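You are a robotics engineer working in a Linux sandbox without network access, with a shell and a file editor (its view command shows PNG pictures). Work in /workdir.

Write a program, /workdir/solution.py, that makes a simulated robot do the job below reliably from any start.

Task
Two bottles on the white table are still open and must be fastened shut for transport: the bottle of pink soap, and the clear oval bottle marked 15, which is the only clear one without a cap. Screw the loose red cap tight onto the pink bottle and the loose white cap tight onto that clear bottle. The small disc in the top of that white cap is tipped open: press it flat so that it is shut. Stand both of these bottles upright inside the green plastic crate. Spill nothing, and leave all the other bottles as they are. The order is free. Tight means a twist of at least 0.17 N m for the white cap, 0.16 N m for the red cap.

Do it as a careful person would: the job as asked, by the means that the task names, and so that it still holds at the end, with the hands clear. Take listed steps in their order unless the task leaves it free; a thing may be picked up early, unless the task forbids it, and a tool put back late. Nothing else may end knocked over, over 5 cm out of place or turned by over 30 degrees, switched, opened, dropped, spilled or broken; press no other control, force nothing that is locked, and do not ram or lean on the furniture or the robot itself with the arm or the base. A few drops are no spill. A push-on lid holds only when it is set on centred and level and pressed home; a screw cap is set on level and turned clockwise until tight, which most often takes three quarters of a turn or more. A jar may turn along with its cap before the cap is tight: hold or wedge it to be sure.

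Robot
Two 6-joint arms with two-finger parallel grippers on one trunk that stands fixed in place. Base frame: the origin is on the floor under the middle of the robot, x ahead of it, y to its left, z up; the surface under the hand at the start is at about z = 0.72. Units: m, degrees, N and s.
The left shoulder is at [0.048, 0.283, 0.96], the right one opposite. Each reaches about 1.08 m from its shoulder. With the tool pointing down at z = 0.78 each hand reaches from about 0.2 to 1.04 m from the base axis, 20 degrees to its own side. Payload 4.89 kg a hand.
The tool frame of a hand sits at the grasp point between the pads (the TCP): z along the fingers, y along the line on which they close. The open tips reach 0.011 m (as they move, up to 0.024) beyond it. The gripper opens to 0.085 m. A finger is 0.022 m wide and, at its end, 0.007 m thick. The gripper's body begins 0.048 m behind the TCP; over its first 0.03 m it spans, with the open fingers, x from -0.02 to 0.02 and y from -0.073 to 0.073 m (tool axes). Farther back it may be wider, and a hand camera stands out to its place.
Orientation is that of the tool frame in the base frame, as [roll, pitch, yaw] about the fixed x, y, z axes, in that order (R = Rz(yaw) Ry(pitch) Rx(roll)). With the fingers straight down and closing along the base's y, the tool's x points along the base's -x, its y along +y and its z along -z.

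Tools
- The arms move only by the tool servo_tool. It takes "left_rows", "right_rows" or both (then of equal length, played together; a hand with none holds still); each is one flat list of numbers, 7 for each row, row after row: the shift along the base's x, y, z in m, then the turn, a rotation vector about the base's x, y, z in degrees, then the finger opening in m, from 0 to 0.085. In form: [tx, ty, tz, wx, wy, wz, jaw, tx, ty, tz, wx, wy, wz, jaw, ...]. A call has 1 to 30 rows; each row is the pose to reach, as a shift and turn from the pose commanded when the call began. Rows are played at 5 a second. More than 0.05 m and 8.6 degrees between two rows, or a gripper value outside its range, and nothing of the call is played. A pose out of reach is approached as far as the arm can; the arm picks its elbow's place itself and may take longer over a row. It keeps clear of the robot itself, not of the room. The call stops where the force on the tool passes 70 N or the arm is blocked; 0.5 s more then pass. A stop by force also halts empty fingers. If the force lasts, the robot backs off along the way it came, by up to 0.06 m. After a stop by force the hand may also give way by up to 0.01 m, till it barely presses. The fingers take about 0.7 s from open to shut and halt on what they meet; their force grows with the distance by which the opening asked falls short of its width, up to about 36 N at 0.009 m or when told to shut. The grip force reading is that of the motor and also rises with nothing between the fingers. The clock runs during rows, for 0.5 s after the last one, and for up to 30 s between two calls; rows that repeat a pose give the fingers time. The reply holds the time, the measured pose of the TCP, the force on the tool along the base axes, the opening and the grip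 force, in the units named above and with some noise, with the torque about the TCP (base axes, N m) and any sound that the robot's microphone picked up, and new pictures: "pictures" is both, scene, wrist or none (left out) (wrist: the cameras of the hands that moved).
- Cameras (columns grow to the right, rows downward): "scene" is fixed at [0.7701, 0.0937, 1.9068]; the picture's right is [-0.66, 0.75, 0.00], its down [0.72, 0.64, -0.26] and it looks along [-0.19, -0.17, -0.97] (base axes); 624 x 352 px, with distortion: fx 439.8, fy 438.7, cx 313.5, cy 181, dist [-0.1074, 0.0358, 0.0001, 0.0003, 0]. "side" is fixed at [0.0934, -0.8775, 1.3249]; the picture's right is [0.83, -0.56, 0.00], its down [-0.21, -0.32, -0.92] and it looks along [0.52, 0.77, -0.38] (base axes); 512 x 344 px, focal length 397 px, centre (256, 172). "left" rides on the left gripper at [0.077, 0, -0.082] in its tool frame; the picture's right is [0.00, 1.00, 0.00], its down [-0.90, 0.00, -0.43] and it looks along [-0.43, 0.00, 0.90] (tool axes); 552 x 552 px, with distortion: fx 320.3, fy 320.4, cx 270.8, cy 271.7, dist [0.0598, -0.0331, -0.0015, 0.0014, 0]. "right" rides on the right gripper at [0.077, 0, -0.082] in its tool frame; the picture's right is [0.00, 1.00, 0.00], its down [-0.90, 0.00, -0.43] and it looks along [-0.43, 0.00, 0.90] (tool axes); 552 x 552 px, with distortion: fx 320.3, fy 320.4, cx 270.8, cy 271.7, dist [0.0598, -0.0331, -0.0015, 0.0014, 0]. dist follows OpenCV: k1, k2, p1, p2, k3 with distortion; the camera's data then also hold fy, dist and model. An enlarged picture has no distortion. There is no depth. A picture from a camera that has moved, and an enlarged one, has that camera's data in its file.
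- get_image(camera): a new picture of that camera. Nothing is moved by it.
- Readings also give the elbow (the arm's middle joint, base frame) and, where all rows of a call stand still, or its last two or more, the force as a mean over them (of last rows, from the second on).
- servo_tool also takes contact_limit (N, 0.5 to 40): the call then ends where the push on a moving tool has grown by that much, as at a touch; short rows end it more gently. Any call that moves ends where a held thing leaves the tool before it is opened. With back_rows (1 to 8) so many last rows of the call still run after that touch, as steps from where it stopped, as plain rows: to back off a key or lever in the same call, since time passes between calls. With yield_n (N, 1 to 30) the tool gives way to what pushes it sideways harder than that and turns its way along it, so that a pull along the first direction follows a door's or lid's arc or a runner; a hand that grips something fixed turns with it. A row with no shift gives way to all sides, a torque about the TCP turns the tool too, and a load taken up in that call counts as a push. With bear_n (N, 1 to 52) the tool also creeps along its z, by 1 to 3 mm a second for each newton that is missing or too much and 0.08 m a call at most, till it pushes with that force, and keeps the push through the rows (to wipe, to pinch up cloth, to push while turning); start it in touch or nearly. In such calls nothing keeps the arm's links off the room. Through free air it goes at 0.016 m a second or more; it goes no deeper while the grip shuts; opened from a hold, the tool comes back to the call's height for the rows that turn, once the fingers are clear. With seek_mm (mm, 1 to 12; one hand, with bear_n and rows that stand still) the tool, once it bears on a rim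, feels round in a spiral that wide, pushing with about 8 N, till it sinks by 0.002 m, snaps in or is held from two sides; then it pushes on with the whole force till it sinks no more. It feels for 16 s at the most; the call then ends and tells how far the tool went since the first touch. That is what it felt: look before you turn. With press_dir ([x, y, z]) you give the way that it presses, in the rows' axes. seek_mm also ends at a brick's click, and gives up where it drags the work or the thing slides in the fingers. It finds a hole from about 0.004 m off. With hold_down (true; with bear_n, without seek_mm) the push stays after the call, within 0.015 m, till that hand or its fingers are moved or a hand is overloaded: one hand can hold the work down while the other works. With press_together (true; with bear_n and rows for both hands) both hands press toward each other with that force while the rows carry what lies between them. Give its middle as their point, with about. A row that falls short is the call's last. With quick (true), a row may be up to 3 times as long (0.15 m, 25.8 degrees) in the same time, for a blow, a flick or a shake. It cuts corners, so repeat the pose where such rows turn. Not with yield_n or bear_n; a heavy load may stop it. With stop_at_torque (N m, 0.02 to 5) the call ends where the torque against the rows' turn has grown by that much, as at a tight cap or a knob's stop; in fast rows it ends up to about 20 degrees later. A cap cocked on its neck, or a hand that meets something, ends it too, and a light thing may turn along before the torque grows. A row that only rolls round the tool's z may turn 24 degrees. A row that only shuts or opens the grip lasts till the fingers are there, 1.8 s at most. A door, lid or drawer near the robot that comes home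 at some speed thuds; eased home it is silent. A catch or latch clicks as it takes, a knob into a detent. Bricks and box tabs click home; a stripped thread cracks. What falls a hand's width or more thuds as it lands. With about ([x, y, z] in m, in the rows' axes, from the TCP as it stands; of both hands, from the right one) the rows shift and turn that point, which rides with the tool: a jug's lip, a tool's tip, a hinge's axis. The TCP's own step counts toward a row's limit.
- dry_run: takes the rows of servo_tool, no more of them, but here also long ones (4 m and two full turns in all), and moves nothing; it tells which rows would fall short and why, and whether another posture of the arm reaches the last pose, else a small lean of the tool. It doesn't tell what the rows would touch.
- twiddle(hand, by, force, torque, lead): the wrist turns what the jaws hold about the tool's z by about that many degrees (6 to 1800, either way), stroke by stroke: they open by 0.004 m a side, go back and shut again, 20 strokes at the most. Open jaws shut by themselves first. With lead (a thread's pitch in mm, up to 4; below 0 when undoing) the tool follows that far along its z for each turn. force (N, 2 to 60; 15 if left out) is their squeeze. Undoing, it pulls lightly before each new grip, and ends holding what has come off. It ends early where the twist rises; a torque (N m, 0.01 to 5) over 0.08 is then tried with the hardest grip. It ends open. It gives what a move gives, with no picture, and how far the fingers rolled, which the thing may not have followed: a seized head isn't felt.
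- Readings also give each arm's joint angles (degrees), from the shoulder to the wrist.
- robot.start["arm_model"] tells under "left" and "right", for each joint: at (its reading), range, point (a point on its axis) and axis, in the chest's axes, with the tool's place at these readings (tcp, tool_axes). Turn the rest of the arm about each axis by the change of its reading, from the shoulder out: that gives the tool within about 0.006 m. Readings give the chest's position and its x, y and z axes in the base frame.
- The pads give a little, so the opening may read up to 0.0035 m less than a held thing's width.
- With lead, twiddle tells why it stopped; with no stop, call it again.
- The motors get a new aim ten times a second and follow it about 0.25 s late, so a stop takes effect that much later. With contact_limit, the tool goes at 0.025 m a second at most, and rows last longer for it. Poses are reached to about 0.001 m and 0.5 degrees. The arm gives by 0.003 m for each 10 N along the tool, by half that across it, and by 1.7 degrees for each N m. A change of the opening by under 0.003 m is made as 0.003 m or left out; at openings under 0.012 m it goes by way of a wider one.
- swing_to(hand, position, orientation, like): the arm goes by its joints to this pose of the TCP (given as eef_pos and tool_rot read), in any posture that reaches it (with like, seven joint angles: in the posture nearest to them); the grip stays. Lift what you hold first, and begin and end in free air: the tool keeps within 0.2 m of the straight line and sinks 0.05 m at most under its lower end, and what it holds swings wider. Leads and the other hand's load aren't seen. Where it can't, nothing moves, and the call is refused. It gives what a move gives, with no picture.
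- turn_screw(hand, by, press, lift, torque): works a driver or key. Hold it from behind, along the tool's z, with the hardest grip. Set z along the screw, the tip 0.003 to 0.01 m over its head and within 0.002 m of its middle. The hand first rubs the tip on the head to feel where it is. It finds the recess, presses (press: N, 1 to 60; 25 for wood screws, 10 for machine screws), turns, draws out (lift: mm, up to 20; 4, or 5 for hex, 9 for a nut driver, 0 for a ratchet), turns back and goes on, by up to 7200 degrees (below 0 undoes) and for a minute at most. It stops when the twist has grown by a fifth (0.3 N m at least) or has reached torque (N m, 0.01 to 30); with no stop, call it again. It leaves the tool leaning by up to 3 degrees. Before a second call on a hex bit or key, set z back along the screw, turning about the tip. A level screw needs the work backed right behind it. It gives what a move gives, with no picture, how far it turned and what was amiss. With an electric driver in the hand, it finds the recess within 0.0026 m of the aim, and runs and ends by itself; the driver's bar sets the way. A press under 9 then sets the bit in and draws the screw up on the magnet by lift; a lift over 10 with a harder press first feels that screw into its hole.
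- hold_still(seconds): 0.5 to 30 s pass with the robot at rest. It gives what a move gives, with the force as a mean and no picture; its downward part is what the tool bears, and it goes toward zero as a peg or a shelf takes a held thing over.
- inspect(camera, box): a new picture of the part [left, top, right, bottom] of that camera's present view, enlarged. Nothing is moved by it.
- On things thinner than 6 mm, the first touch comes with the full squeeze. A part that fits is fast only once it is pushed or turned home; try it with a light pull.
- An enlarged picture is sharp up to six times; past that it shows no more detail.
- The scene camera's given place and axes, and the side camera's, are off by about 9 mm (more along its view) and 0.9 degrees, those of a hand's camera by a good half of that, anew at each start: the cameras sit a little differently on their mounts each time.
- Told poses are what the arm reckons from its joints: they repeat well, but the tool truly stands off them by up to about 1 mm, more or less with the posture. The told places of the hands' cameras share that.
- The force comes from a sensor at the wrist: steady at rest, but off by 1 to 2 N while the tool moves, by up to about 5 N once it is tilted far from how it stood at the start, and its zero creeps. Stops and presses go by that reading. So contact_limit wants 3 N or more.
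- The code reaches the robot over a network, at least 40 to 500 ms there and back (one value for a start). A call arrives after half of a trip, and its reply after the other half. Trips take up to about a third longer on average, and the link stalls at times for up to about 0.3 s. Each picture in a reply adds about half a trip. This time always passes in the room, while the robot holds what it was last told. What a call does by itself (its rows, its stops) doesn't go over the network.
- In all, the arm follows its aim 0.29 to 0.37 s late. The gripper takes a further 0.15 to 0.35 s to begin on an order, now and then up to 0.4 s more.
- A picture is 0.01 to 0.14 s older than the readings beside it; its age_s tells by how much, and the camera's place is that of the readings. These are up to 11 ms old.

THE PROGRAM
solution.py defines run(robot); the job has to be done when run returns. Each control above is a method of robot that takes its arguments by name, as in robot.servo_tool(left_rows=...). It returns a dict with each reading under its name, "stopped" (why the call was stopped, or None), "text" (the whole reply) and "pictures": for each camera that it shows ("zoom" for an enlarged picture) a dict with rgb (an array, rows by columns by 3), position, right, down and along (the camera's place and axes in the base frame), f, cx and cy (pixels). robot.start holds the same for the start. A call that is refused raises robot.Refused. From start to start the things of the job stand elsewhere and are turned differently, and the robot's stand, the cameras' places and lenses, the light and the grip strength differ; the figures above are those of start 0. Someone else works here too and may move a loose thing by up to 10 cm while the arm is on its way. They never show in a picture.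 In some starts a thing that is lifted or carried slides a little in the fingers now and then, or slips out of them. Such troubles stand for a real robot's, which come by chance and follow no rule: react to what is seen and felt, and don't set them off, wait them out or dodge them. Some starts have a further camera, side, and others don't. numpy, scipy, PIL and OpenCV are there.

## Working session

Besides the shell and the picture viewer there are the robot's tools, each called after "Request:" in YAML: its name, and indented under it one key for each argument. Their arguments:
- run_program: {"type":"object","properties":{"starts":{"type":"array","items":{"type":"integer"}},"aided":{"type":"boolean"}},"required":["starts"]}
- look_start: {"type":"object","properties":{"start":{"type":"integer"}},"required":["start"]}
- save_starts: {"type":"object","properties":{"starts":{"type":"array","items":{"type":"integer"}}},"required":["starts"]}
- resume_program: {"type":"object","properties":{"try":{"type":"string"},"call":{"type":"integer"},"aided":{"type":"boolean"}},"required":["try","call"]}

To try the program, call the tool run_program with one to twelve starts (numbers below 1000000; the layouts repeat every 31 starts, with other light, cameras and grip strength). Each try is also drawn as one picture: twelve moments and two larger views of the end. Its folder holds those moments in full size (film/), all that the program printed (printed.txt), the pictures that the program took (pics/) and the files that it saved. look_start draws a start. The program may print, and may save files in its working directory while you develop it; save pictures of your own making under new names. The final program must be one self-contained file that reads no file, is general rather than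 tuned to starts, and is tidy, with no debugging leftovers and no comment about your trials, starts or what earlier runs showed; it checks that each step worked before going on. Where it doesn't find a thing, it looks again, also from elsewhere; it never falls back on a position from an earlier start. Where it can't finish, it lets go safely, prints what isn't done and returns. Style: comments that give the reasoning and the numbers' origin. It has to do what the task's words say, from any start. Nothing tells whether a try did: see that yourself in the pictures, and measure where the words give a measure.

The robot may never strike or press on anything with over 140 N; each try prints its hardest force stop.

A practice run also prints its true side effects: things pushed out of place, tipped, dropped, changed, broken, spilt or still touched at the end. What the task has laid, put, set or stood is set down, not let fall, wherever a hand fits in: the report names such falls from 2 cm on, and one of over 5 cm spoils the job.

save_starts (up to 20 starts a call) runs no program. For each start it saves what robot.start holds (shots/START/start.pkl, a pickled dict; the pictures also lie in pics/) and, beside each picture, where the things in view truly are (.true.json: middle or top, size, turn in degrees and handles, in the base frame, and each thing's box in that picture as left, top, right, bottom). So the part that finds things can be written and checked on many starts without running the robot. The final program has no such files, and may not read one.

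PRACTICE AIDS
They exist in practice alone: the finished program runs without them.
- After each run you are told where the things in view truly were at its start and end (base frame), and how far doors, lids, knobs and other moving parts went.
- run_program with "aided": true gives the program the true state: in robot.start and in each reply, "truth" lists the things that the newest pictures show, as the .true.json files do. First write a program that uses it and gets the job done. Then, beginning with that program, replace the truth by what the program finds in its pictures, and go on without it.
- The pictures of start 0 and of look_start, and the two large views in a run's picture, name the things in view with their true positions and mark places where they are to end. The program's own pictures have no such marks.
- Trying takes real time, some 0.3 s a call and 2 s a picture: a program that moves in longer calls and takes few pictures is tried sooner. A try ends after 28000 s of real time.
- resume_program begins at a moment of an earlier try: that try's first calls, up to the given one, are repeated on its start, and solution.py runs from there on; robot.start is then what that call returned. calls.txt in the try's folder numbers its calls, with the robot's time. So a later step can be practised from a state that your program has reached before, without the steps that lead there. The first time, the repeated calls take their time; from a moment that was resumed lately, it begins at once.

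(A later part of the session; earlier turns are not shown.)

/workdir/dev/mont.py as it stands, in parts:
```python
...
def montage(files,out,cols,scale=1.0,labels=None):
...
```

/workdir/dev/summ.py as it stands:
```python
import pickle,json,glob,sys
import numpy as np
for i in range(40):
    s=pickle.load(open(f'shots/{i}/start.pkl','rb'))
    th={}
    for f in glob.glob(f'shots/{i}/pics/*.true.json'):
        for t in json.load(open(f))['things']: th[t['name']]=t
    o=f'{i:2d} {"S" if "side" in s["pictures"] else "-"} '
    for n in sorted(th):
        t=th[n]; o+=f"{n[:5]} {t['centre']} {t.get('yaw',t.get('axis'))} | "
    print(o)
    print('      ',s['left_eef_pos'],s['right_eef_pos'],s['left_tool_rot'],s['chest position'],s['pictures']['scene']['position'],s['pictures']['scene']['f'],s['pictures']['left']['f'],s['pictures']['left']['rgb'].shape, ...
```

```bash
cd /workdir; cat dev/collect.py; cat dev/lib.py; cat dev/mont.py; python3 dev/summ.py 2>/dev/null | head -50
```

```text
import pickle
def run(robot):
    link=Link(robot); L,R=Arm(link,'left'),Arm(link,'right'); T={}; data=[]
    def note(rep):
        for t in rep.get('truth') or []:
            if t['centre'][0]<0.85:
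                if t['name'] in T and np.abs(np.subtract(T[t['name']]['centre'],t['centre'])).max()>0.003: print('MOVED',t['name'],T[t['name']]['centre'],t['centre'],'left',L.where.round(3),'right',R.where.round(3),'t',rep.get('t'))
                T[t['name']]=t
    def proj(p,X):
        X=np.asarray(X)-p['position']; z=X@p['along']; return np.array([p['cx']+p['f']*(X@p['right'])/z,p['cy']+p['f']*(X@p['down'])/z]),z
    def rec(tag,arm,p):
        data.append(dict(tag=tag,side=arm.side if arm else None,pos=arm.read('eef_pos') if arm else None,rot=arm.rotation.as_matrix() if arm else None,jaw=arm.jaw if arm else None,pic={**p,'rgb':cv2.imencode('.png',p['rgb'])[1]},truth={k:dict(v) for k,v in T.items()}))
    def pic(arm,tag):
        rep=link.call('get_image',camera=arm.side); note(rep); rec(tag,arm,rep['pictures'][arm.side])
    mount={}
    for a in (L,R):
        p=robot.start['pictures'][a.side]; M=a.rotation.as_matrix(); mount[a.side]={**p,'position':M.T@(p['position']-a.read('eef_pos')),**{k:M.T@p[k] for k in('right','down','along')}}
    def zoom(arm,tag,X,r):
        u,z=proj(mount[arm.side],arm.rotation.as_matrix().T@(np.asarray(X)-arm.read('eef_pos'))); w=max(46,int(320*r/z)); u=np.clip(u,w,552-w).astype(int)
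        rep=link.call('inspect',camera=arm.side,box=[int(u[0]-w),int(u[1]-w),int(u[0]+w),int(u[1]+w)]); note(rep); rec(tag,arm,rep['pictures']['zoom'])
    note(robot.start)
    R.move(pose([0.5,-0.2,1.27],0)); pic(R,'crate'); R.move(pose([0.62,-0.38,1.25],0)); pic(R,'crate'); R.move(pose([0.35,-0.55,1.2],0))
    for P in ([0.45,0.42,1.2],[0.66,0.22,1.2],[0.45,0.02,1.2]):
        L.move(pose(P,0)); pic(L,'over')
    d=np.array(T['first oil bottle press disc']['centre']); T.setdefault('white cap',dict(name='white cap',centre=[d[0],d[1],0.731])); T.setdefault('red cap',dict(name='red cap',centre=[d[0]+0.01,d[1]-0.14,0.73]))
    def ring(a,tag,name,z,h,r,n=4):
        C=np.array(T[name]['centre']); f=a.facing(C); y0=135 if a.where[3]>f else -135
        a.move(pose([C[0],C[1],h],f+y0))
        for k in range(n):
            if k: a.roll(-np.sign(y0)*90)
            zoom(a,tag,[*T[name]['centre'][:2],z],r)
    def calib(a):
        ring(a,'cal','red cap',0.73,0.95,0.03); C=np.array(T['red cap']['centre']); f=a.facing(C)
        for dx,dy,z,yaw,tilt in ((0,0.12,1.0,60,0),(0,-0.12,1.0,30,0),(-0.1,0,1.0,0,20),(0,0,1.2,-60,0)):
            a.move(pose([C[0]+dx,C[1]+dy,z],f+yaw,tilt)); zoom(a,'cal',T['red cap']['centre'],0.035)
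    calib(L); L.grip(0.05)
    ring(L,'wcap','white cap',0.735,0.95,0.035); L.move(shifted(L.where,[0,0,0.02]))
    ring(L,'oil','oil bottle',0.86,0.965,0.035); pic(L,'oilfull')
    ring(L,'pink','pink soap bottle',0.85,0.96,0.035); pic(L,'pinkfull')
    L.move(pose([0.35,0.55,1.2],0)); note(link.call('get_image',camera='scene')); rec('scene',None,link.readings['pictures']['scene'])
    pickle.dump(data,open('data.pkl','wb'))
import numpy as np, cv2, pickle, json
from scipy.spatial.transform import Rotation as Rot
np.set_printoptions(precision=4, suppress=True, linewidth=200)
def down(yaw=0.0, tilt=0.0):
    # yaw 0: camera on the robot's side; tilt>0 leans fingers away from the camera side
    return Rot.from_euler('z',yaw,degrees=True)*Rot.from_euler('y',-tilt,degrees=True)*Rot.from_euler('xyz',[180,0,180],degrees=True)
class Bot:
    def __init__(s,robot):
        s.r=robot; s.last=robot.start; s.jaw={'left':0.085,'right':0.085}; s.n=0; s.truth={}
        s.note(robot.start)
    def note(s,rep):
        if 'left_eef_pos' in rep: s.last=rep
        for t in rep.get('truth',[]) or []: s.truth[t['name']]=t
        return rep
    def pos(s,h): return np.array(s.last[h+'_eef_pos'],float)
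    def rot(s,h): return Rot.from_euler('xyz',s.last[h+'_tool_rot'],degrees=True)
    def show(s,h,tag=''):
        l=s.last
        print(tag,'t',l['t'],h,l[h+'_eef_pos'],l[h+'_tool_rot'],'F',l[h+'_force'],'T',l[h+'_torque'],'w',l[h+'_gripper_width'],l[h+'_grasp_force'],'q',l[h+'_joint angles'],'stop:',l['stopped'])
    def move(s,h,p=None,R=None,jaw=None,step=0.04,ang=8.0,hold=1,**kw):
        if jaw is not None: s.jaw[h]=jaw
        p0,R0=s.pos(h),s.rot(h)
        d=np.zeros(3) if p is None else np.asarray(p,float)-p0
        w=np.zeros(3) if R is None else (R*R0.inv()).as_rotvec(degrees=True)
        n=max(1,int(np.ceil(max(np.linalg.norm(d)/step,np.linalg.norm(w)/ang))))
        parts=int(np.ceil(n/(30-hold))); n=int(np.ceil(n/parts))
        for k in range(parts):
            rows=[]
            for i in list(range(1,n+1))+[n]*(hold if k==parts-1 else 0):
                rows+=[*(d*i/n/parts),*(w*i/n/parts),s.jaw[h]]
            rep=s.note(s.r.servo_tool(**{h+'_rows':[float(x) for x in rows]},**kw))
            if rep['stopped']: break
        if not rep['stopped'] and p is not None and 'bear_n' not in kw and np.linalg.norm(s.pos(h)-p)>0.006:
            print(rep['text']); raise RuntimeError('fell short')
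        return rep
    def rows(s,h,rows,**kw):
        return s.note(s.r.servo_tool(**{h+'_rows':[float(x) for r in rows for x in r]},**kw))
    def pic(s,cam,name=None):
        rep=s.note(s.r.get_image(camera=cam)); p=rep['pictures'][cam]
        if name: pickle.dump({'pic':p,'read':{k:v for k,v in s.last.items() if k not in('pictures','text')},'truth':rep.get('truth')},open(name+'.pkl','wb'))
        return p
    def zoom(s,cam,box,name=None):
        rep=s.note(s.r.inspect(camera=cam,box=[int(b) for b in box])); p=rep['pictures']['zoom']
        if name: pickle.dump({'pic':p,'read':{k:v for k,v in s.last.items() if k not in('pictures','text')},'truth':rep.get('truth')},open(name+'.pkl','wb'))
        return p
def project(p,X):
    X=np.asarray(X,float)-p['position']
    z=X@p['along']; x=X@p['right']/z; y=X@p['down']/z
    if p.get('dist') is not None:
        k1,k2,p1,p2,k3=p['dist']; r2=x*x+y*y; g=1+k1*r2+k2*r2*r2+k3*r2**3
        x,y=x*g+2*p1*x*y+p2*(r2+2*x*x),y*g+p1*(r2+2*y*y)+2*p2*x*y
    return np.stack([p['cx']+p['f']*x,p['cy']+p.get('fy',p['f'])*y],-1)
import sys,cv2,numpy as np
def montage(files,out,cols,scale=1.0,labels=None):
    ims=[cv2.imread(f) if isinstance(f,str) else f for f in files]
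    ims=[cv2.resize(i,None,fx=scale,fy=scale,interpolation=cv2.INTER_AREA if scale<1 else cv2.INTER_CUBIC) for i in ims]
    h=max(i.shape[0] for i in ims); w=max(i.shape[1] for i in ims)
    rows=(len(ims)+cols-1)//cols
    M=np.zeros((rows*h,cols*w,3),np.uint8)
    for k,i in enumerate(ims):
        r,c=divmod(k,cols); M[r*h:r*h+i.shape[0],c*w:c*w+i.shape[1]]=i
        if labels: cv2.putText(M,str(labels[k]),(c*w+3,r*h+15),cv2.FONT_HERSHEY_SIMPLEX,0.5,(0,255,255),1)
    cv2.imwrite(out,M)
if __name__=='__main__':
    montage(sys.argv[4:],sys.argv[1],int(sys.argv[2]),float(sys.argv[3]),[f.split('/')[-1] for f in sys.argv[4:]])
 0 S first [0.5, 0.22, 0.745] [-0.98, 0.17, 0.0] | oil b [0.443, 0.268, 0.797] 116.0 | pink  [0.676, 0.056, 0.792] 94.0 | plast [0.676, -0.277, 0.805] 20.0 | 
       [0.503, 0.2475, 1.1948] [0.5363, -0.163, 1.1631] [180.0, 0.0, -180.0] [-0.0001, -0.0003, 0.9599] [0.7701 0.0937 1.9068] 439.8 320.3 (552, 552, 3) [None, [0.065, 0.036, 0.154], [0.057, 0.057, 0.145], [0.4, 0.3, 0.17]]
 1 S first [0.5, 0.22, 0.745] [-0.98, 0.17, 0.0] | oil b [0.654, 0.41, 0.797] -9.0 | pink  [0.676, 0.071, 0.792] 64.0 | plast [0.601, -0.344, 0.805] 177.0 | red c [0.51, 0.08, 0.73] -90.0 | white [0.5, 0.22, 0.731] -90.0 | 
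       [0.5127, 0.3083, 1.118] [0.5504, -0.1053, 1.1322] [-180.0, -0.1, 180.0] [0.0003, 0.0, 0.96] [0.7189 0.3477 2.2025] 439.8 320.3 (552, 552, 3) [None, [0.065, 0.036, 0.154], [0.057, 0.057, 0.145], [0.4, 0.3, 0.17], [0.03, 0.03, 0.019], [0.026, 0.025, 0.022]]
 2 S first [0.4, 0.22, 0.745] [-0.98, 0.17, 0.0] | oil b [0.446, 0.155, 0.797] -63.0 | pink  [0.547, 0.194, 0.792] 136.0 | plast [0.514, -0.213, 0.805] -134.0 | white [0.4, 0.22, 0.731] -90.0 | 
       [0.5236, 0.2976, 1.1336] [0.4694, -0.0664, 1.1911] [-180.0, 0.0, 180.0] [-0.0, 0.0, 0.9601] [0.5407 0.147  2.2237] 439.8 320.3 (552, 552, 3) [None, [0.065, 0.036, 0.154], [0.057, 0.057, 0.145], [0.4, 0.3, 0.17], [0.026, 0.025, 0.022]]
 3 S first [0.5, 0.22, 0.745] [-0.98, 0.17, 0.0] | oil b [0.698, 0.439, 0.797] 140.0 | pink  [0.654, 0.319, 0.792] 165.0 | plast [0.582, -0.337, 0.805] -83.0 | white [0.5, 0.22, 0.731] -90.0 | 
       [0.5841, 0.4461, 1.1053] [0.4681, -0.0725, 1.1707] [-180.0, 0.0, 180.0] [0.0, -0.0, 0.9601] [0.7681 0.3993 2.221 ] 387.1 320.3 (552, 552, 3) [None, [0.065, 0.036, 0.154], [0.057, 0.057, 0.145], [0.4, 0.3, 0.17], [0.026, 0.025, 0.022]]
 4 S first [0.5, 0.22, 0.745] [-0.98, 0.17, 0.0] | near  [1.011, 0.322, 0.882] [-0.79, -0.62, 0.0] | oil b [0.589, 0.185, 0.797] -125.0 | pink  [0.704, 0.273, 0.792] 69.0 | plast [0.635, -0.177, 0.805] -5.0 | white [0.5, 0.22, 0.731] -90.0 | 
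       [0.6516, 0.3869, 1.117] [0.4637, -0.0973, 1.2026] [-180.0, 0.0, -180.0] [-0.0001, 0.0, 0.9601] [0.6892 0.2523 1.8486] 408.2 320.3 (552, 552, 3) [None, None, [0.065, 0.036, 0.154], [0.057, 0.057, 0.145], [0.4, 0.3, 0.17], [0.026, 0.025, 0.022]]
 5 S first [0.4, 0.17, 0.745] [-0.98, 0.17, 0.0] | oil b [0.546, 0.347, 0.797] -98.0 | pink  [0.599, 0.09, 0.792] 120.0 | plast [0.471, -0.364, 0.805] -76.0 | white [0.4, 0.17, 0.731] -90.0 | 
       [0.4882, 0.2746, 1.121] [0.4623, -0.105, 1.1783] [180.0, -0.1, 180.0] [-0.0, -0.0, 0.9599] [ 0.6249 -0.0032  1.9253] 414.8 320.3 (552, 552, 3) [None, [0.065, 0.036, 0.154], [0.057, 0.057, 0.145], [0.4, 0.3, 0.17], [0.026, 0.025, 0.022]]
 6 S first [0.45, 0.17, 0.745] [-0.98, 0.17, 0.0] | oil b [0.656, 0.383, 0.797] 9.0 | pink  [0.527, 0.041, 0.792] -13.0 | plast [0.518, -0.27, 0.805] -90.0 | 
       [0.4942, 0.356, 1.1516] [0.525, -0.1957, 1.1573] [-179.8, -0.1, 179.9] [0.0001, 0.0, 0.96] [0.2119 0.0221 1.8523] 439.8 320.3 (552, 552, 3) [None, [0.065, 0.036, 0.154], [0.057, 0.057, 0.145], [0.4, 0.3, 0.17]]
 7 S first [0.5, 0.22, 0.745] [-0.98, 0.17, 0.0] | oil b [0.577, 0.335, 0.797] 32.0 | pink  [0.588, 0.088, 0.792] -106.0 | plast [0.635, -0.278, 0.805] -70.0 | red c [0.51, 0.08, 0.73] -90.0 | white [0.5, 0.22, 0.731] -90.0 | 
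       [0.5176, 0.3258, 1.1616] [0.5345, -0.168, 1.1048] [-180.0, 0.0, -180.0] [0.0, -0.0001, 0.9602] [ 7.0800e-01 -2.1000e-03  2.2645e+00] 439.8 320.3 (552, 552, 3) [None, [0.065, 0.036, 0.154], [0.057, 0.057, 0.145], [0.4, 0.3, 0.17], [0.03, 0.03, 0.019], [0.026, 0.025, 0.022]]
 8 S first [0.4, 0.27, 0.745] [-0.98, 0.17, 0.0] | oil b [0.378, 0.351, 0.797] 142.0 | pink  [0.536, 0.285, 0.792] 127.0 | plast [0.505, -0.166, 0.805] -114.0 | red c [0.41, 0.13, 0.73] -90.0 | 
       [0.4718, 0.5227, 1.1977] [0.4741, -0.0107, 1.1022] [-180.0, 0.0, -180.0] [-0.0, -0.0001, 0.9601] [0.5575 0.2497 2.2937] 439.8 320.3 (552, 552, 3) [None, [0.065, 0.036, 0.154], [0.057, 0.057, 0.145], [0.4, 0.3, 0.17], [0.03, 0.03, 0.019]]
 9 S first [0.5, 0.27, 0.745] [-0.98, 0.17, 0.0] | oil b [0.569, 0.26, 0.797] -50.0 | pink  [0.722, 0.135, 0.792] -58.0 | plast [0.655, -0.152, 0.805] -93.0 | white [0.5, 0.27, 0.731] -90.0 | 
       [0.4785, 0.3503, 1.1429] [0.4656, -0.0901, 1.1572] [-180.0, 0.0, -180.0] [0.0002, 0.0001, 0.96] [0.7464 0.2029 1.7932] 439.8 320.3 (552, 552, 3) [None, [0.065, 0.036, 0.154], [0.057, 0.057, 0.145], [0.4, 0.3, 0.17], [0.026, 0.025, 0.022]]
10 S first [0.45, 0.17, 0.745] [-0.98, 0.17, 0.0] | oil b [0.578, 0.153, 0.797] -167.0 | pink  [0.589, 0.065, 0.792] 128.0 | plast [0.591, -0.3, 0.805] -16.0 | red c [0.46, 0.03, 0.73] -90.0 | white [0.45, 0.17, 0.731] -90.0 | 
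       [0.5222, 0.2031, 1.1367] [0.5375, -0.1601, 1.1344] [-179.9, 0.1, 180.0] [-0.0, -0.0, 0.9601] [0.621  0.0535 2.1793] 439.8 320.3 (552, 552, 3) [None, [0.065, 0.036, 0.154], [0.057, 0.057, 0.145], [0.4, 0.3, 0.17], [0.03, 0.03, 0.019], [0.026, 0.025, 0.022]]
11 S first [0.5, 0.17, 0.745] [-0.98, 0.17, 0.0] | oil b [0.589, 0.333, 0.797] 152.0 | pink  [0.7, 0.099, 0.792] -41.0 | plast [0.643, -0.292, 0.805] 82.0 | red c [0.51, 0.03, 0.73] -90.0 | white [0.5, 0.17, 0.731] -90.0 | 
       [0.4944, 0.2636, 1.1676] [0.5346, -0.1686, 1.1251] [-179.9, -0.1, -179.9] [0.0, 0.0, 0.9601] [0.6315 0.0579 1.9049] 305.1 320.3 (552, 552, 3) [None, [0.065, 0.036, 0.154], [0.057, 0.057, 0.145], [0.4, 0.3, 0.17], [0.03, 0.03, 0.019], [0.026, 0.025, 0.022]]
12 S first [0.4, 0.17, 0.745] [-0.98, 0.17, 0.0] | oil b [0.588, 0.358, 0.797] -136.0 | pink  [0.541, 0.236, 0.792] -46.0 | plast [0.441, -0.246, 0.805] -82.0 | red c [0.41, 0.03, 0.73] -90.0 | third [0.908, -0.048, 0.882] [0.96, -0.28, 0.0] | white [0.908, -0.048, 0.868] -86.0 | 
       [0.5747, 0.5179, 1.1424] [0.5512, -0.103, 1.1166] [180.0, 0.0, -180.0] [0.0002, 0.0, 0.9601] [0.5616 0.3067 2.2521] 438.1 320.3 (552, 552, 3) [None, [0.065, 0.036, 0.154], [0.057, 0.057, 0.145], [0.4, 0.3, 0.17], [0.03, 0.03, 0.019], None, [0.026, 0.025, 0.022]]
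13 S first [0.45, 0.22, 0.745] [-0.98, 0.17, 0.0] | oil b [0.39, 0.32, 0.797] -124.0 | pink  [0.387, 0.018, 0.792] 69.0 | plast [0.571, -0.341, 0.805] -20.0 | 
       [0.4756, 0.2971, 1.1959] [0.5501, -0.1068, 1.1356] [-180.0, 0.0, 180.0] [-0.0001, -0.0001, 0.96] [ 0.1645 -0.066   1.9284] 439.8 320.3 (552, 552, 3) [None, [0.065, 0.036, 0.154], [0.057, 0.057, 0.145], [0.4, 0.3, 0.17]]
14 S first [0.5, 0.22, 0.745] [-0.98, 0.17, 0.0] | oil b [0.697, 0.32, 0.797] -102.0 | pink  [0.574, 0.009, 0.792] -169.0 | plast [0.563, -0.319, 0.805] 72.0 | white [0.5, 0.22, 0.731] -90.0 | 
       [0.553, 0.3805, 1.1167] [0.5316, -0.1783, 1.1544] [-180.0, 0.0, -180.0] [0.0, 0.0001, 0.9601] [ 0.6349 -0.0516  1.9166] 352.8 320.3 (552, 552, 3) [None, [0.065, 0.036, 0.154], [0.057, 0.057, 0.145], [0.4, 0.3, 0.17], [0.026, 0.025, 0.022]]
15 S first [0.5, 0.22, 0.745] [-0.98, 0.17, 0.0] | oil b [0.688, 0.423, 0.797] 91.0 | pink  [0.623, 0.132, 0.792] 169.0 | plast [0.537, -0.221, 0.805] 98.0 | red c [0.51, 0.08, 0.73] -90.0 | 
       [0.5709, 0.4144, 1.2085] [0.5455, -0.1283, 1.1069] [180.0, 0.0, -180.0] [-0.0001, -0.0, 0.9601] [0.7319 0.4344 2.177 ] 418.3 320.3 (552, 552, 3) [None, [0.065, 0.036, 0.154], [0.057, 0.057, 0.145], [0.4, 0.3, 0.17], [0.03, 0.03, 0.019]]
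16 S first [0.4, 0.17, 0.745] [-0.98, 0.17, 0.0] | near  [0.911, 0.272, 0.882] [-0.79, -0.62, 0.0] | oil b [0.601, 0.367, 0.797] -111.0 | pink  [0.369, -0.049, 0.792] 73.0 | plast [0.506, -0.349, 0.805] 162.0 | white [0.4, 0.17, 0.731] -90.0 | 
       [0.5564, 0.3524, 1.1119] [0.5351, -0.1667, 1.1339] [-179.9, 0.1, 179.9] [-0.0, 0.0002, 0.9599] [0.2739 0.0221 1.9333] 439.8 320.3 (552, 552, 3) [None, None, [0.065, 0.036, 0.154], [0.057, 0.057, 0.145], [0.4, 0.3, 0.17], [0.026, 0.025, 0.022]]
17 S first [0.5, 0.22, 0.745] [-0.98, 0.17, 0.0] | oil b [0.456, 0.154, 0.797] -109.0 | pink  [0.428, 0.036, 0.792] 2.0 | plast [0.656, -0.276, 0.805] 163.0 | red c [0.51, 0.08, 0.73] -90.0 | white [0.5, 0.22, 0.731] -90.0 | 
       [0.4864, 0.2784, 1.1099] [0.5353, -0.1666, 1.1809] [-180.0, 0.0, 180.0] [0.0, 0.0003, 0.9598] [0.4671 0.0486 1.9111] 379.0 320.3 (552, 552, 3) [None, [0.065, 0.036, 0.154], [0.057, 0.057, 0.145], [0.4, 0.3, 0.17], [0.03, 0.03, 0.019], [0.026, 0.025, 0.022]]
18 S first [0.5, 0.27, 0.745] [-0.98, 0.17, 0.0] | oil b [0.674, 0.345, 0.797] -38.0 | pink  [0.636, 0.174, 0.792] -4.0 | plast [0.649, -0.267, 0.805] 62.0 | red c [0.51, 0.13, 0.73] -90.0 | white [0.5, 0.27, 0.731] -90.0 | 
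       [0.6125, 0.3513, 1.1554] [0.4717, -0.0502, 1.1426] [-180.0, 0.1, 180.0] [0.0001, 0.0, 0.9599] [0.6448 0.2233 1.8869] 346.6 320.3 (552, 552, 3) [None, [0.065, 0.036, 0.154], [0.057, 0.057, 0.145], [0.4, 0.3, 0.17], [0.03, 0.03, 0.019], [0.026, 0.025, 0.022]]
19 S first [0.45, 0.17, 0.745] [-0.98, 0.17, 0.0] | oil b [0.663, 0.373, 0.797] 116.0 | pink  [0.452, 0.11, 0.792] -75.0 | plast [0.567, -0.216, 0.805] 4.0 | red c [0.46, 0.03, 0.73] -90.0 | 
       [0.5327, 0.3318, 1.1622] [0.469, -0.0717, 1.1688] [180.0, 0.0, 180.0] [0.0001, -0.0002, 0.9599] [0.5078 0.1672 1.8734] 279.6 320.3 (552, 552, 3) [None, [0.065, 0.036, 0.154], [0.057, 0.057, 0.145], [0.4, 0.3, 0.17], [0.03, 0.03, 0.019]]
20 S first [0.45, 0.17, 0.745] [-0.98, 0.17, 0.0] | oil b [0.661, 0.379, 0.797] -72.0 | pink  [0.564, 0.121, 0.792] -13.0 | plast [0.531, -0.386, 0.805] -164.0 | red c [0.46, 0.03, 0.73] -90.0 | white [0.45, 0.17, 0.731] -90.0 | 
       [0.5471, 0.3006, 1.1404] [0.5483, -0.1155, 1.1306] [-180.0, 0.0, 180.0] [0.0, 0.0, 0.96] [ 0.7864 -0.2252  1.9003] 256.8 320.3 (552, 552, 3) [None, [0.065, 0.036, 0.154], [0.057, 0.057, 0.145], [0.4, 0.3, 0.17], [0.03, 0.03, 0.019], [0.026, 0.025, 0.022]]
21 S first [0.5, 0.22, 0.745] [-0.98, 0.17, 0.0] | oil b [0.43, 0.312, 0.797] 46.0 | pink  [0.632, 0.039, 0.792] 123.0 | plast [0.61, -0.265, 0.805] 107.0 | 
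       [0.5177, 0.3175, 1.1924] [0.5794, -0.2053, 1.1484] [180.0, 0.0, 180.0] [-0.0001, 0.0002, 0.96] [0.6514 0.0678 1.9168] 439.8 320.3 (552, 552, 3) [None, [0.065, 0.036, 0.154], [0.057, 0.057, 0.145], [0.4, 0.3, 0.17]]
22 S first [0.45, 0.22, 0.745] [-0.98, 0.17, 0.0] | oil b [0.384, 0.303, 0.797] -15.0 | pink  [0.562, 0.063, 0.792] 118.0 | plast [0.54, -0.282, 0.805] -77.0 | 
       [0.5969, 0.4228, 1.1851] [0.4547, -0.1364, 1.2027] [180.0, 0.0, -180.0] [-0.0, -0.0002, 0.96] [0.5425 0.0328 1.9618] 358.1 320.3 (552, 552, 3) [None, [0.065, 0.036, 0.154], [0.057, 0.057, 0.145], [0.4, 0.3, 0.17]]
23 S first [0.45, 0.17, 0.745] [-0.98, 0.17, 0.0] | oil b [0.515, 0.174, 0.797] -125.0 | pink  [0.649, 0.159, 0.792] 6.0 | plast [0.576, -0.371, 0.805] -11.0 | white [0.45, 0.17, 0.731] -90.0 | 
       [0.5552, 0.2875, 1.1457] [0.5202, -0.2085, 1.1622] [180.0, 0.1, -179.9] [-0.0001, 0.0001, 0.96] [0.6896 0.2567 2.1885] 439.8 320.3 (552, 552, 3) [None, [0.065, 0.036, 0.154], [0.057, 0.057, 0.145], [0.4, 0.3, 0.17], [0.026, 0.025, 0.022]]
24 S first [0.5, 0.22, 0.745] [-0.98, 0.17, 0.0] | oil b [0.711, 0.164, 0.797] 101.0 | pink  [0.588, 0.076, 0.792] -126.0 | plast [0.681, -0.334, 0.805] 102.0 | 
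       [0.4821, 0.2869, 1.1872] [0.4485, -0.1574, 1.2106] [-180.0, 0.0, 180.0] [0.0001, -0.0001, 0.96] [0.7155 0.1183 1.8995] 429.4 320.3 (552, 552, 3) [None, [0.065, 0.036, 0.154], [0.057, 0.057, 0.145], [0.4, 0.3, 0.17]]
```

```bash
cd /workdir; cat > dev/data.py <<'E'
import pickle, cv2, numpy as np, glob
np.set_printoptions(precision=4, suppress=True, linewidth=200)
STARTS=[2,3,4,6,8,9,10,13,17,23,29,33]
def load(s,run='012'):
    D=pickle.load(open(f'/workdir/runs/{run}_start{s}/data.pkl','rb'))
    for d in D:
        d['pic']['rgb']=cv2.imdecode(d['pic']['rgb'],1)
    return D
def bgr(d): return np.ascontiguousarray(d['pic']['rgb'][...,::-1])
E
python3 - <<'E'
import sys; sys.path.insert(0,'dev')
from data import *; from mont import montage
ims=[];lab=[]
for s in (2,6,13,23):
    D=load(s)
    for d in D:
        if d['tag'] in('over',): ims.append(bgr(d)); lab.append(s)
montage(ims,'dev/m1.png',3,0.8,lab)
D=load(2); print([d['tag'] for d in D]); print({k:(v if k!='rgb' else v.shape) for k,v in D[2]['pic'].items()}); print({k:(v if k!='rgb' else v.shape) for k,v in D[6]['pic'].items()}); print(D[-1]['truth'])
E
```

```text
['crate', 'crate', 'over', 'over', 'over', 'cal', 'cal', 'cal', 'cal', 'cal', 'cal', 'cal', 'cal', 'wcap', 'wcap', 'wcap', 'wcap', 'oil', 'oil', 'oil', 'oil', 'oilfull', 'pink', 'pink', 'pink', 'pink', 'pinkfull', 'scene']
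{'position': array([0.3723, 0.4211, 1.2814]), 'right': array([ 0.0015,  1.    , -0.0007]), 'down': array([ 0.9025, -0.0011,  0.4305]), 'along': array([ 0.4305, -0.0013, -0.9025]), 'f': 320.3, 'cx': 270.8, 'cy': 271.7, 'fy': 320.4, 'dist': array([ 0.0598, -0.0331, -0.0015,  0.0014,  0.    ]), 'model': 'radial', 'age_s': 0.121, 'rgb': (552, 552, 3)}
{'position': array([0.3362, 0.0582, 1.0323]), 'right': array([-0.2886,  0.9574,  0.0002]), 'down': array([0.8674, 0.2613, 0.4234]), 'along': array([ 0.4053,  0.1224, -0.9059]), 'f': 1924.9, 'cx': 280.8, 'cy': 644.1, 'age_s': 0.108, 'rgb': (552, 552, 3)}
{'pink soap bottle': {'name': 'pink soap bottle', 'centre': [0.547, 0.194, 0.792], 'size': [0.057, 0.057, 0.145], 'yaw': 136.0, 'tilt': 0, 'foot_top_z': [0.72, 0.865]}, 'oil bottle': {'name': 'oil bottle', 'centre': [0.446, 0.155, 0.797], 'size': [0.065, 0.036, 0.154], 'yaw': -63.0, 'tilt': 0, 'foot_top_z': [0.72, 0.874]}, 'first oil bottle press disc': {'name': 'first oil bottle press disc', 'centre': [0.4, 0.22, 0.745], 'handles': [[0.401, 0.227, 0.745]], 'moves': 'turns', 'axis': [-0.98, 0.17, 0.0], 'pivot': [0.4, 0.22, 0.744], 'now': 22.0, 'shut_open': [0.0, 22.0]}, 'plastic crate': {'name': 'plastic crate', 'centre': [0.514, -0.213, 0.805], 'size': [0.4, 0.3, 0.17], 'yaw': -134.0, 'tilt': 0, 'foot_top_z': [0.72, 0.89], 'handles': [[0.65, -0.074, 0.875], [0.378, -0.353, 0.875]]}, 'white cap': {'name': 'white cap', 'centre': [0.4, 0.22, 0.731], 'size': [0.026, 0.025, 0.022], 'yaw': -90.0, 'tilt': 0, 'foot_top_z': [0.72, 0.742]}, 'red cap': {'name': 'red cap', 'centre': [0.41, 0.08, 0.73], 'size': [0.03, 0.03, 0.019], 'yaw': -90.0, 'tilt': 0, 'foot_top_z': [0.72, 0.739]}, 'maroon rag': {'name': 'maroon rag', 'centre': [0.767, 0.229, 0.731], 'corners': [[0.858, 0.284, 0.725], [0.727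, 0.368, 0.721], [0.651, 0.143, 0.727], [0.83, 0.135, 0.723]], 'top_z': 0.761, 'own_corners': [[0.727, 0.368, 0.721], [0.651, 0.143, 0.727], [0.826, 0.132, 0.724], [0.861, 0.28, 0.725]], 'lies_open': 0.63}, 'masking tape roll': {'name': 'masking tape roll', 'centre': [0.839, 0.028, 0.729], 'size': [0.086, 0.086, 0.019], 'yaw': -70.0, 'tilt': 0, 'foot_top_z': [0.72, 0.739]}, 'blue marker cap': {'name': 'blue marker cap', 'centre': [0.82, 0.41, 0.731], 'size': [0.022, 0.019, 0.036], 'yaw': -109.0, 'tilt': 90, 'foot_top_z': [0.717, 0.745]}}
```

View /workdir/dev/m1.png

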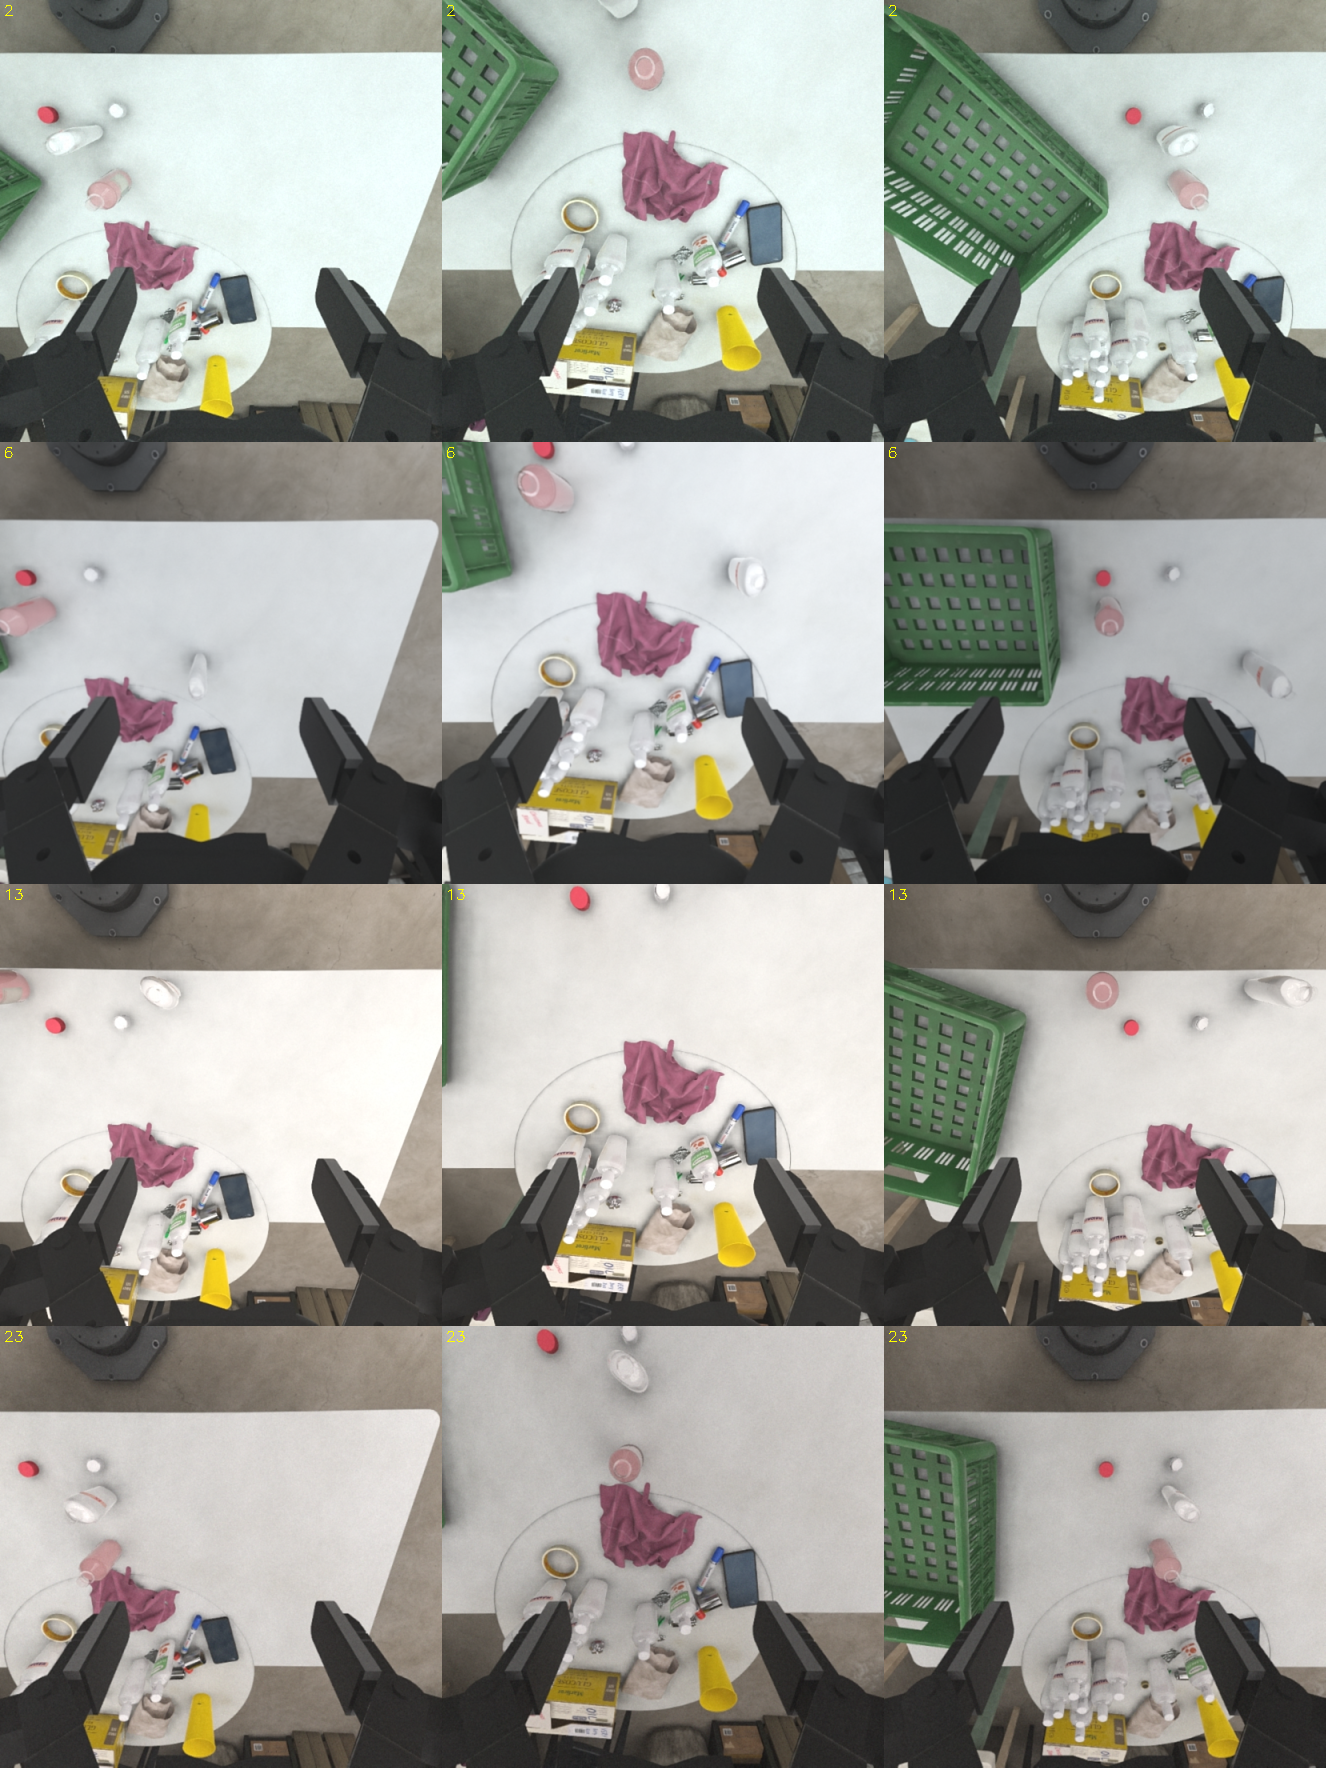

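```bash
cd /workdir; python3 - <<'E'
import sys; sys.path.insert(0,'dev')
from data import *; from mont import montage
ims=[];lab=[]
for s in (2,6,13,23,10,33):
    D=load(s)
    for tag,n in (('oil',4),('pink',2),('wcap',2)):
        for d in [d for d in D if d['tag']==tag][:n]: ims.append(bgr(d)); lab.append(s)
montage(ims,'dev/m1.png',8,0.42,lab)
E
```

```text
(no output)
```

View /workdir/dev/m1.png

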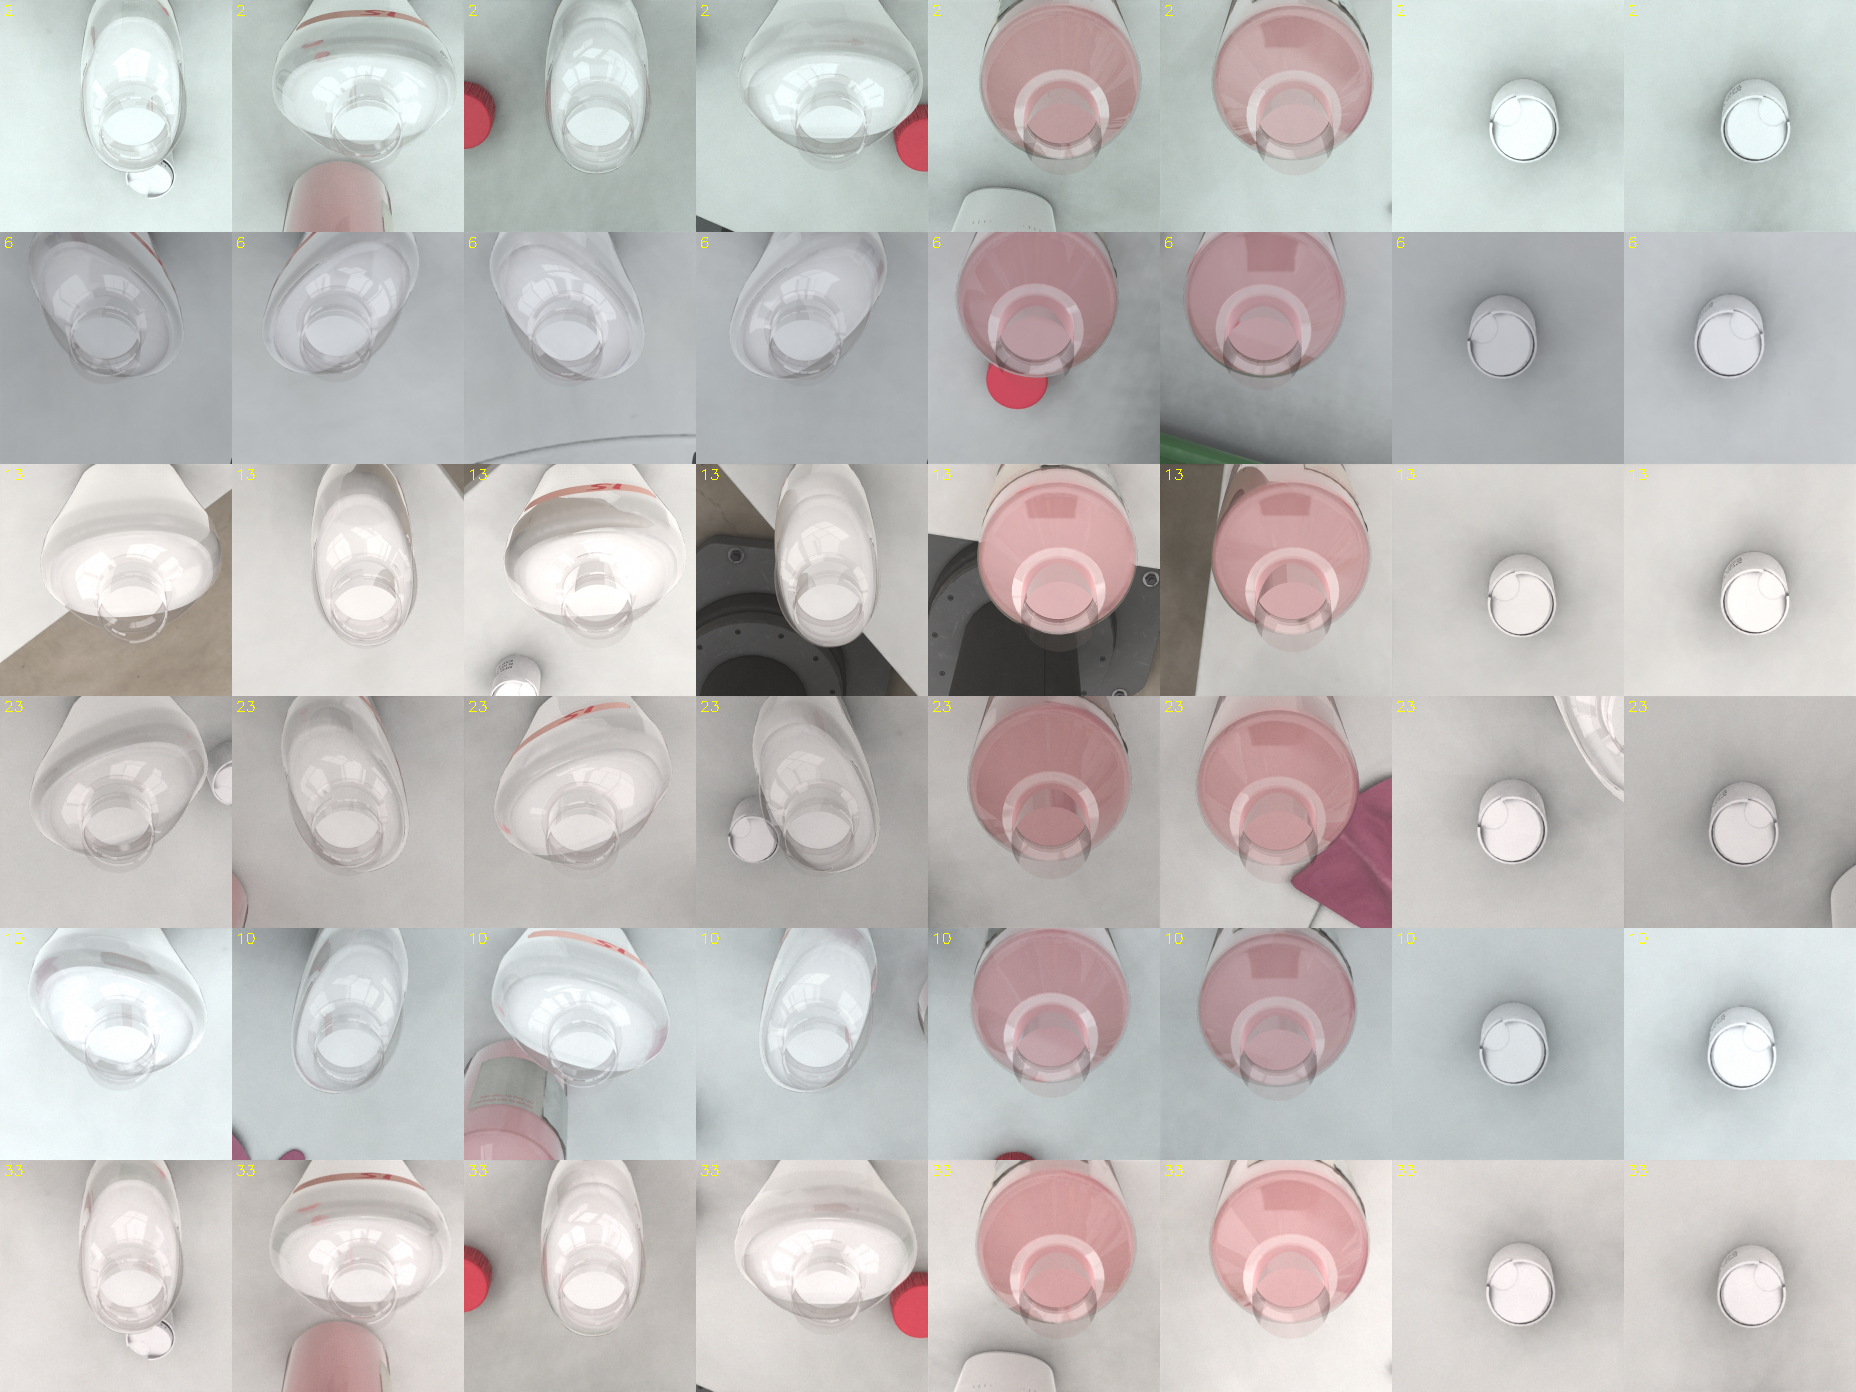

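```bash
cd /workdir; python3 dev/mont.py dev/m1.png 2 1.3 runs/010_start1/pics/099_left.png runs/010_start1/pics/104_left.png; cat dev/e7.py | head -80; cat start0/pics/000_left.json | head -40
```

```text
def run(robot):
    b=Bot(robot); h='left'; g='right'; b.jaw[g]=0.0
    def tr():
        rep=b.note(robot.get_image(camera='scene'))
        print('   ',[(t['name'][:5],t['centre'],t.get('yaw',t.get('now')),t.get('tilt'),t.get('foot_top_z')) for t in rep['truth'] if t['centre'][0]<0.8 and t['name'][:3] in('oil','pla')])
    b.move(h,jaw=0.085,hold=2); b.move(h,b.pos(h)-0.1*b.rot(h).apply([0,0,1])); b.move(h,[0.5,0.45,1.05],down(-90))
    z=b.pos(g)[2]; b.move(g,b.pos(g)+[0,0,0.2]); b.show(g)
    C=np.array([0.601,-0.344,0]); b.move(g,C+[0,0,1.09],down(0)); b.show(g); b.pic(g,'crate')
    for k,(dx,dy,yaw) in enumerate([(0,0,0),(0.0125,0,0),(0.025,0,0),(0.025,0.0125,0),(0.025,0.025,0),(0,0.025,0),(0,0.025,45),(0.025,0.025,45),(0.025,0,45),(0,0,45)]):
        b.move(g,C+[dx,dy,z+0.03],down(yaw))
        b.move(g,C+[dx,dy,z-0.01],step=0.002,contact_limit=4); b.show(g,'down')
        b.move(g,jaw=0.05,hold=3); tr()
        b.move(g,jaw=0.0,hold=3); b.move(g,b.pos(g)+[0,0,0.025])
    b.move(g,C+[0,0,z-0.01],step=0.002,contact_limit=4); b.move(g,jaw=0.085,hold=3); b.move(g,C+[0,0,1.05],down(0,-25)); b.pic(g,'crate2'); tr()
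{"position": [0.4255, 0.2481, 1.2765], "right": [0.0004, 1.0, 0.0013], "down": [0.9032, -0.001, 0.4294], "along": [0.4294, 0.001, -0.9032], "f": 320.3, "cx": 270.8, "cy": 271.7, "fy": 320.4, "dist": [0.0598, -0.0331, -0.0015, 0.0014, 0], "model": "radial", "age_s": 0.044}
```

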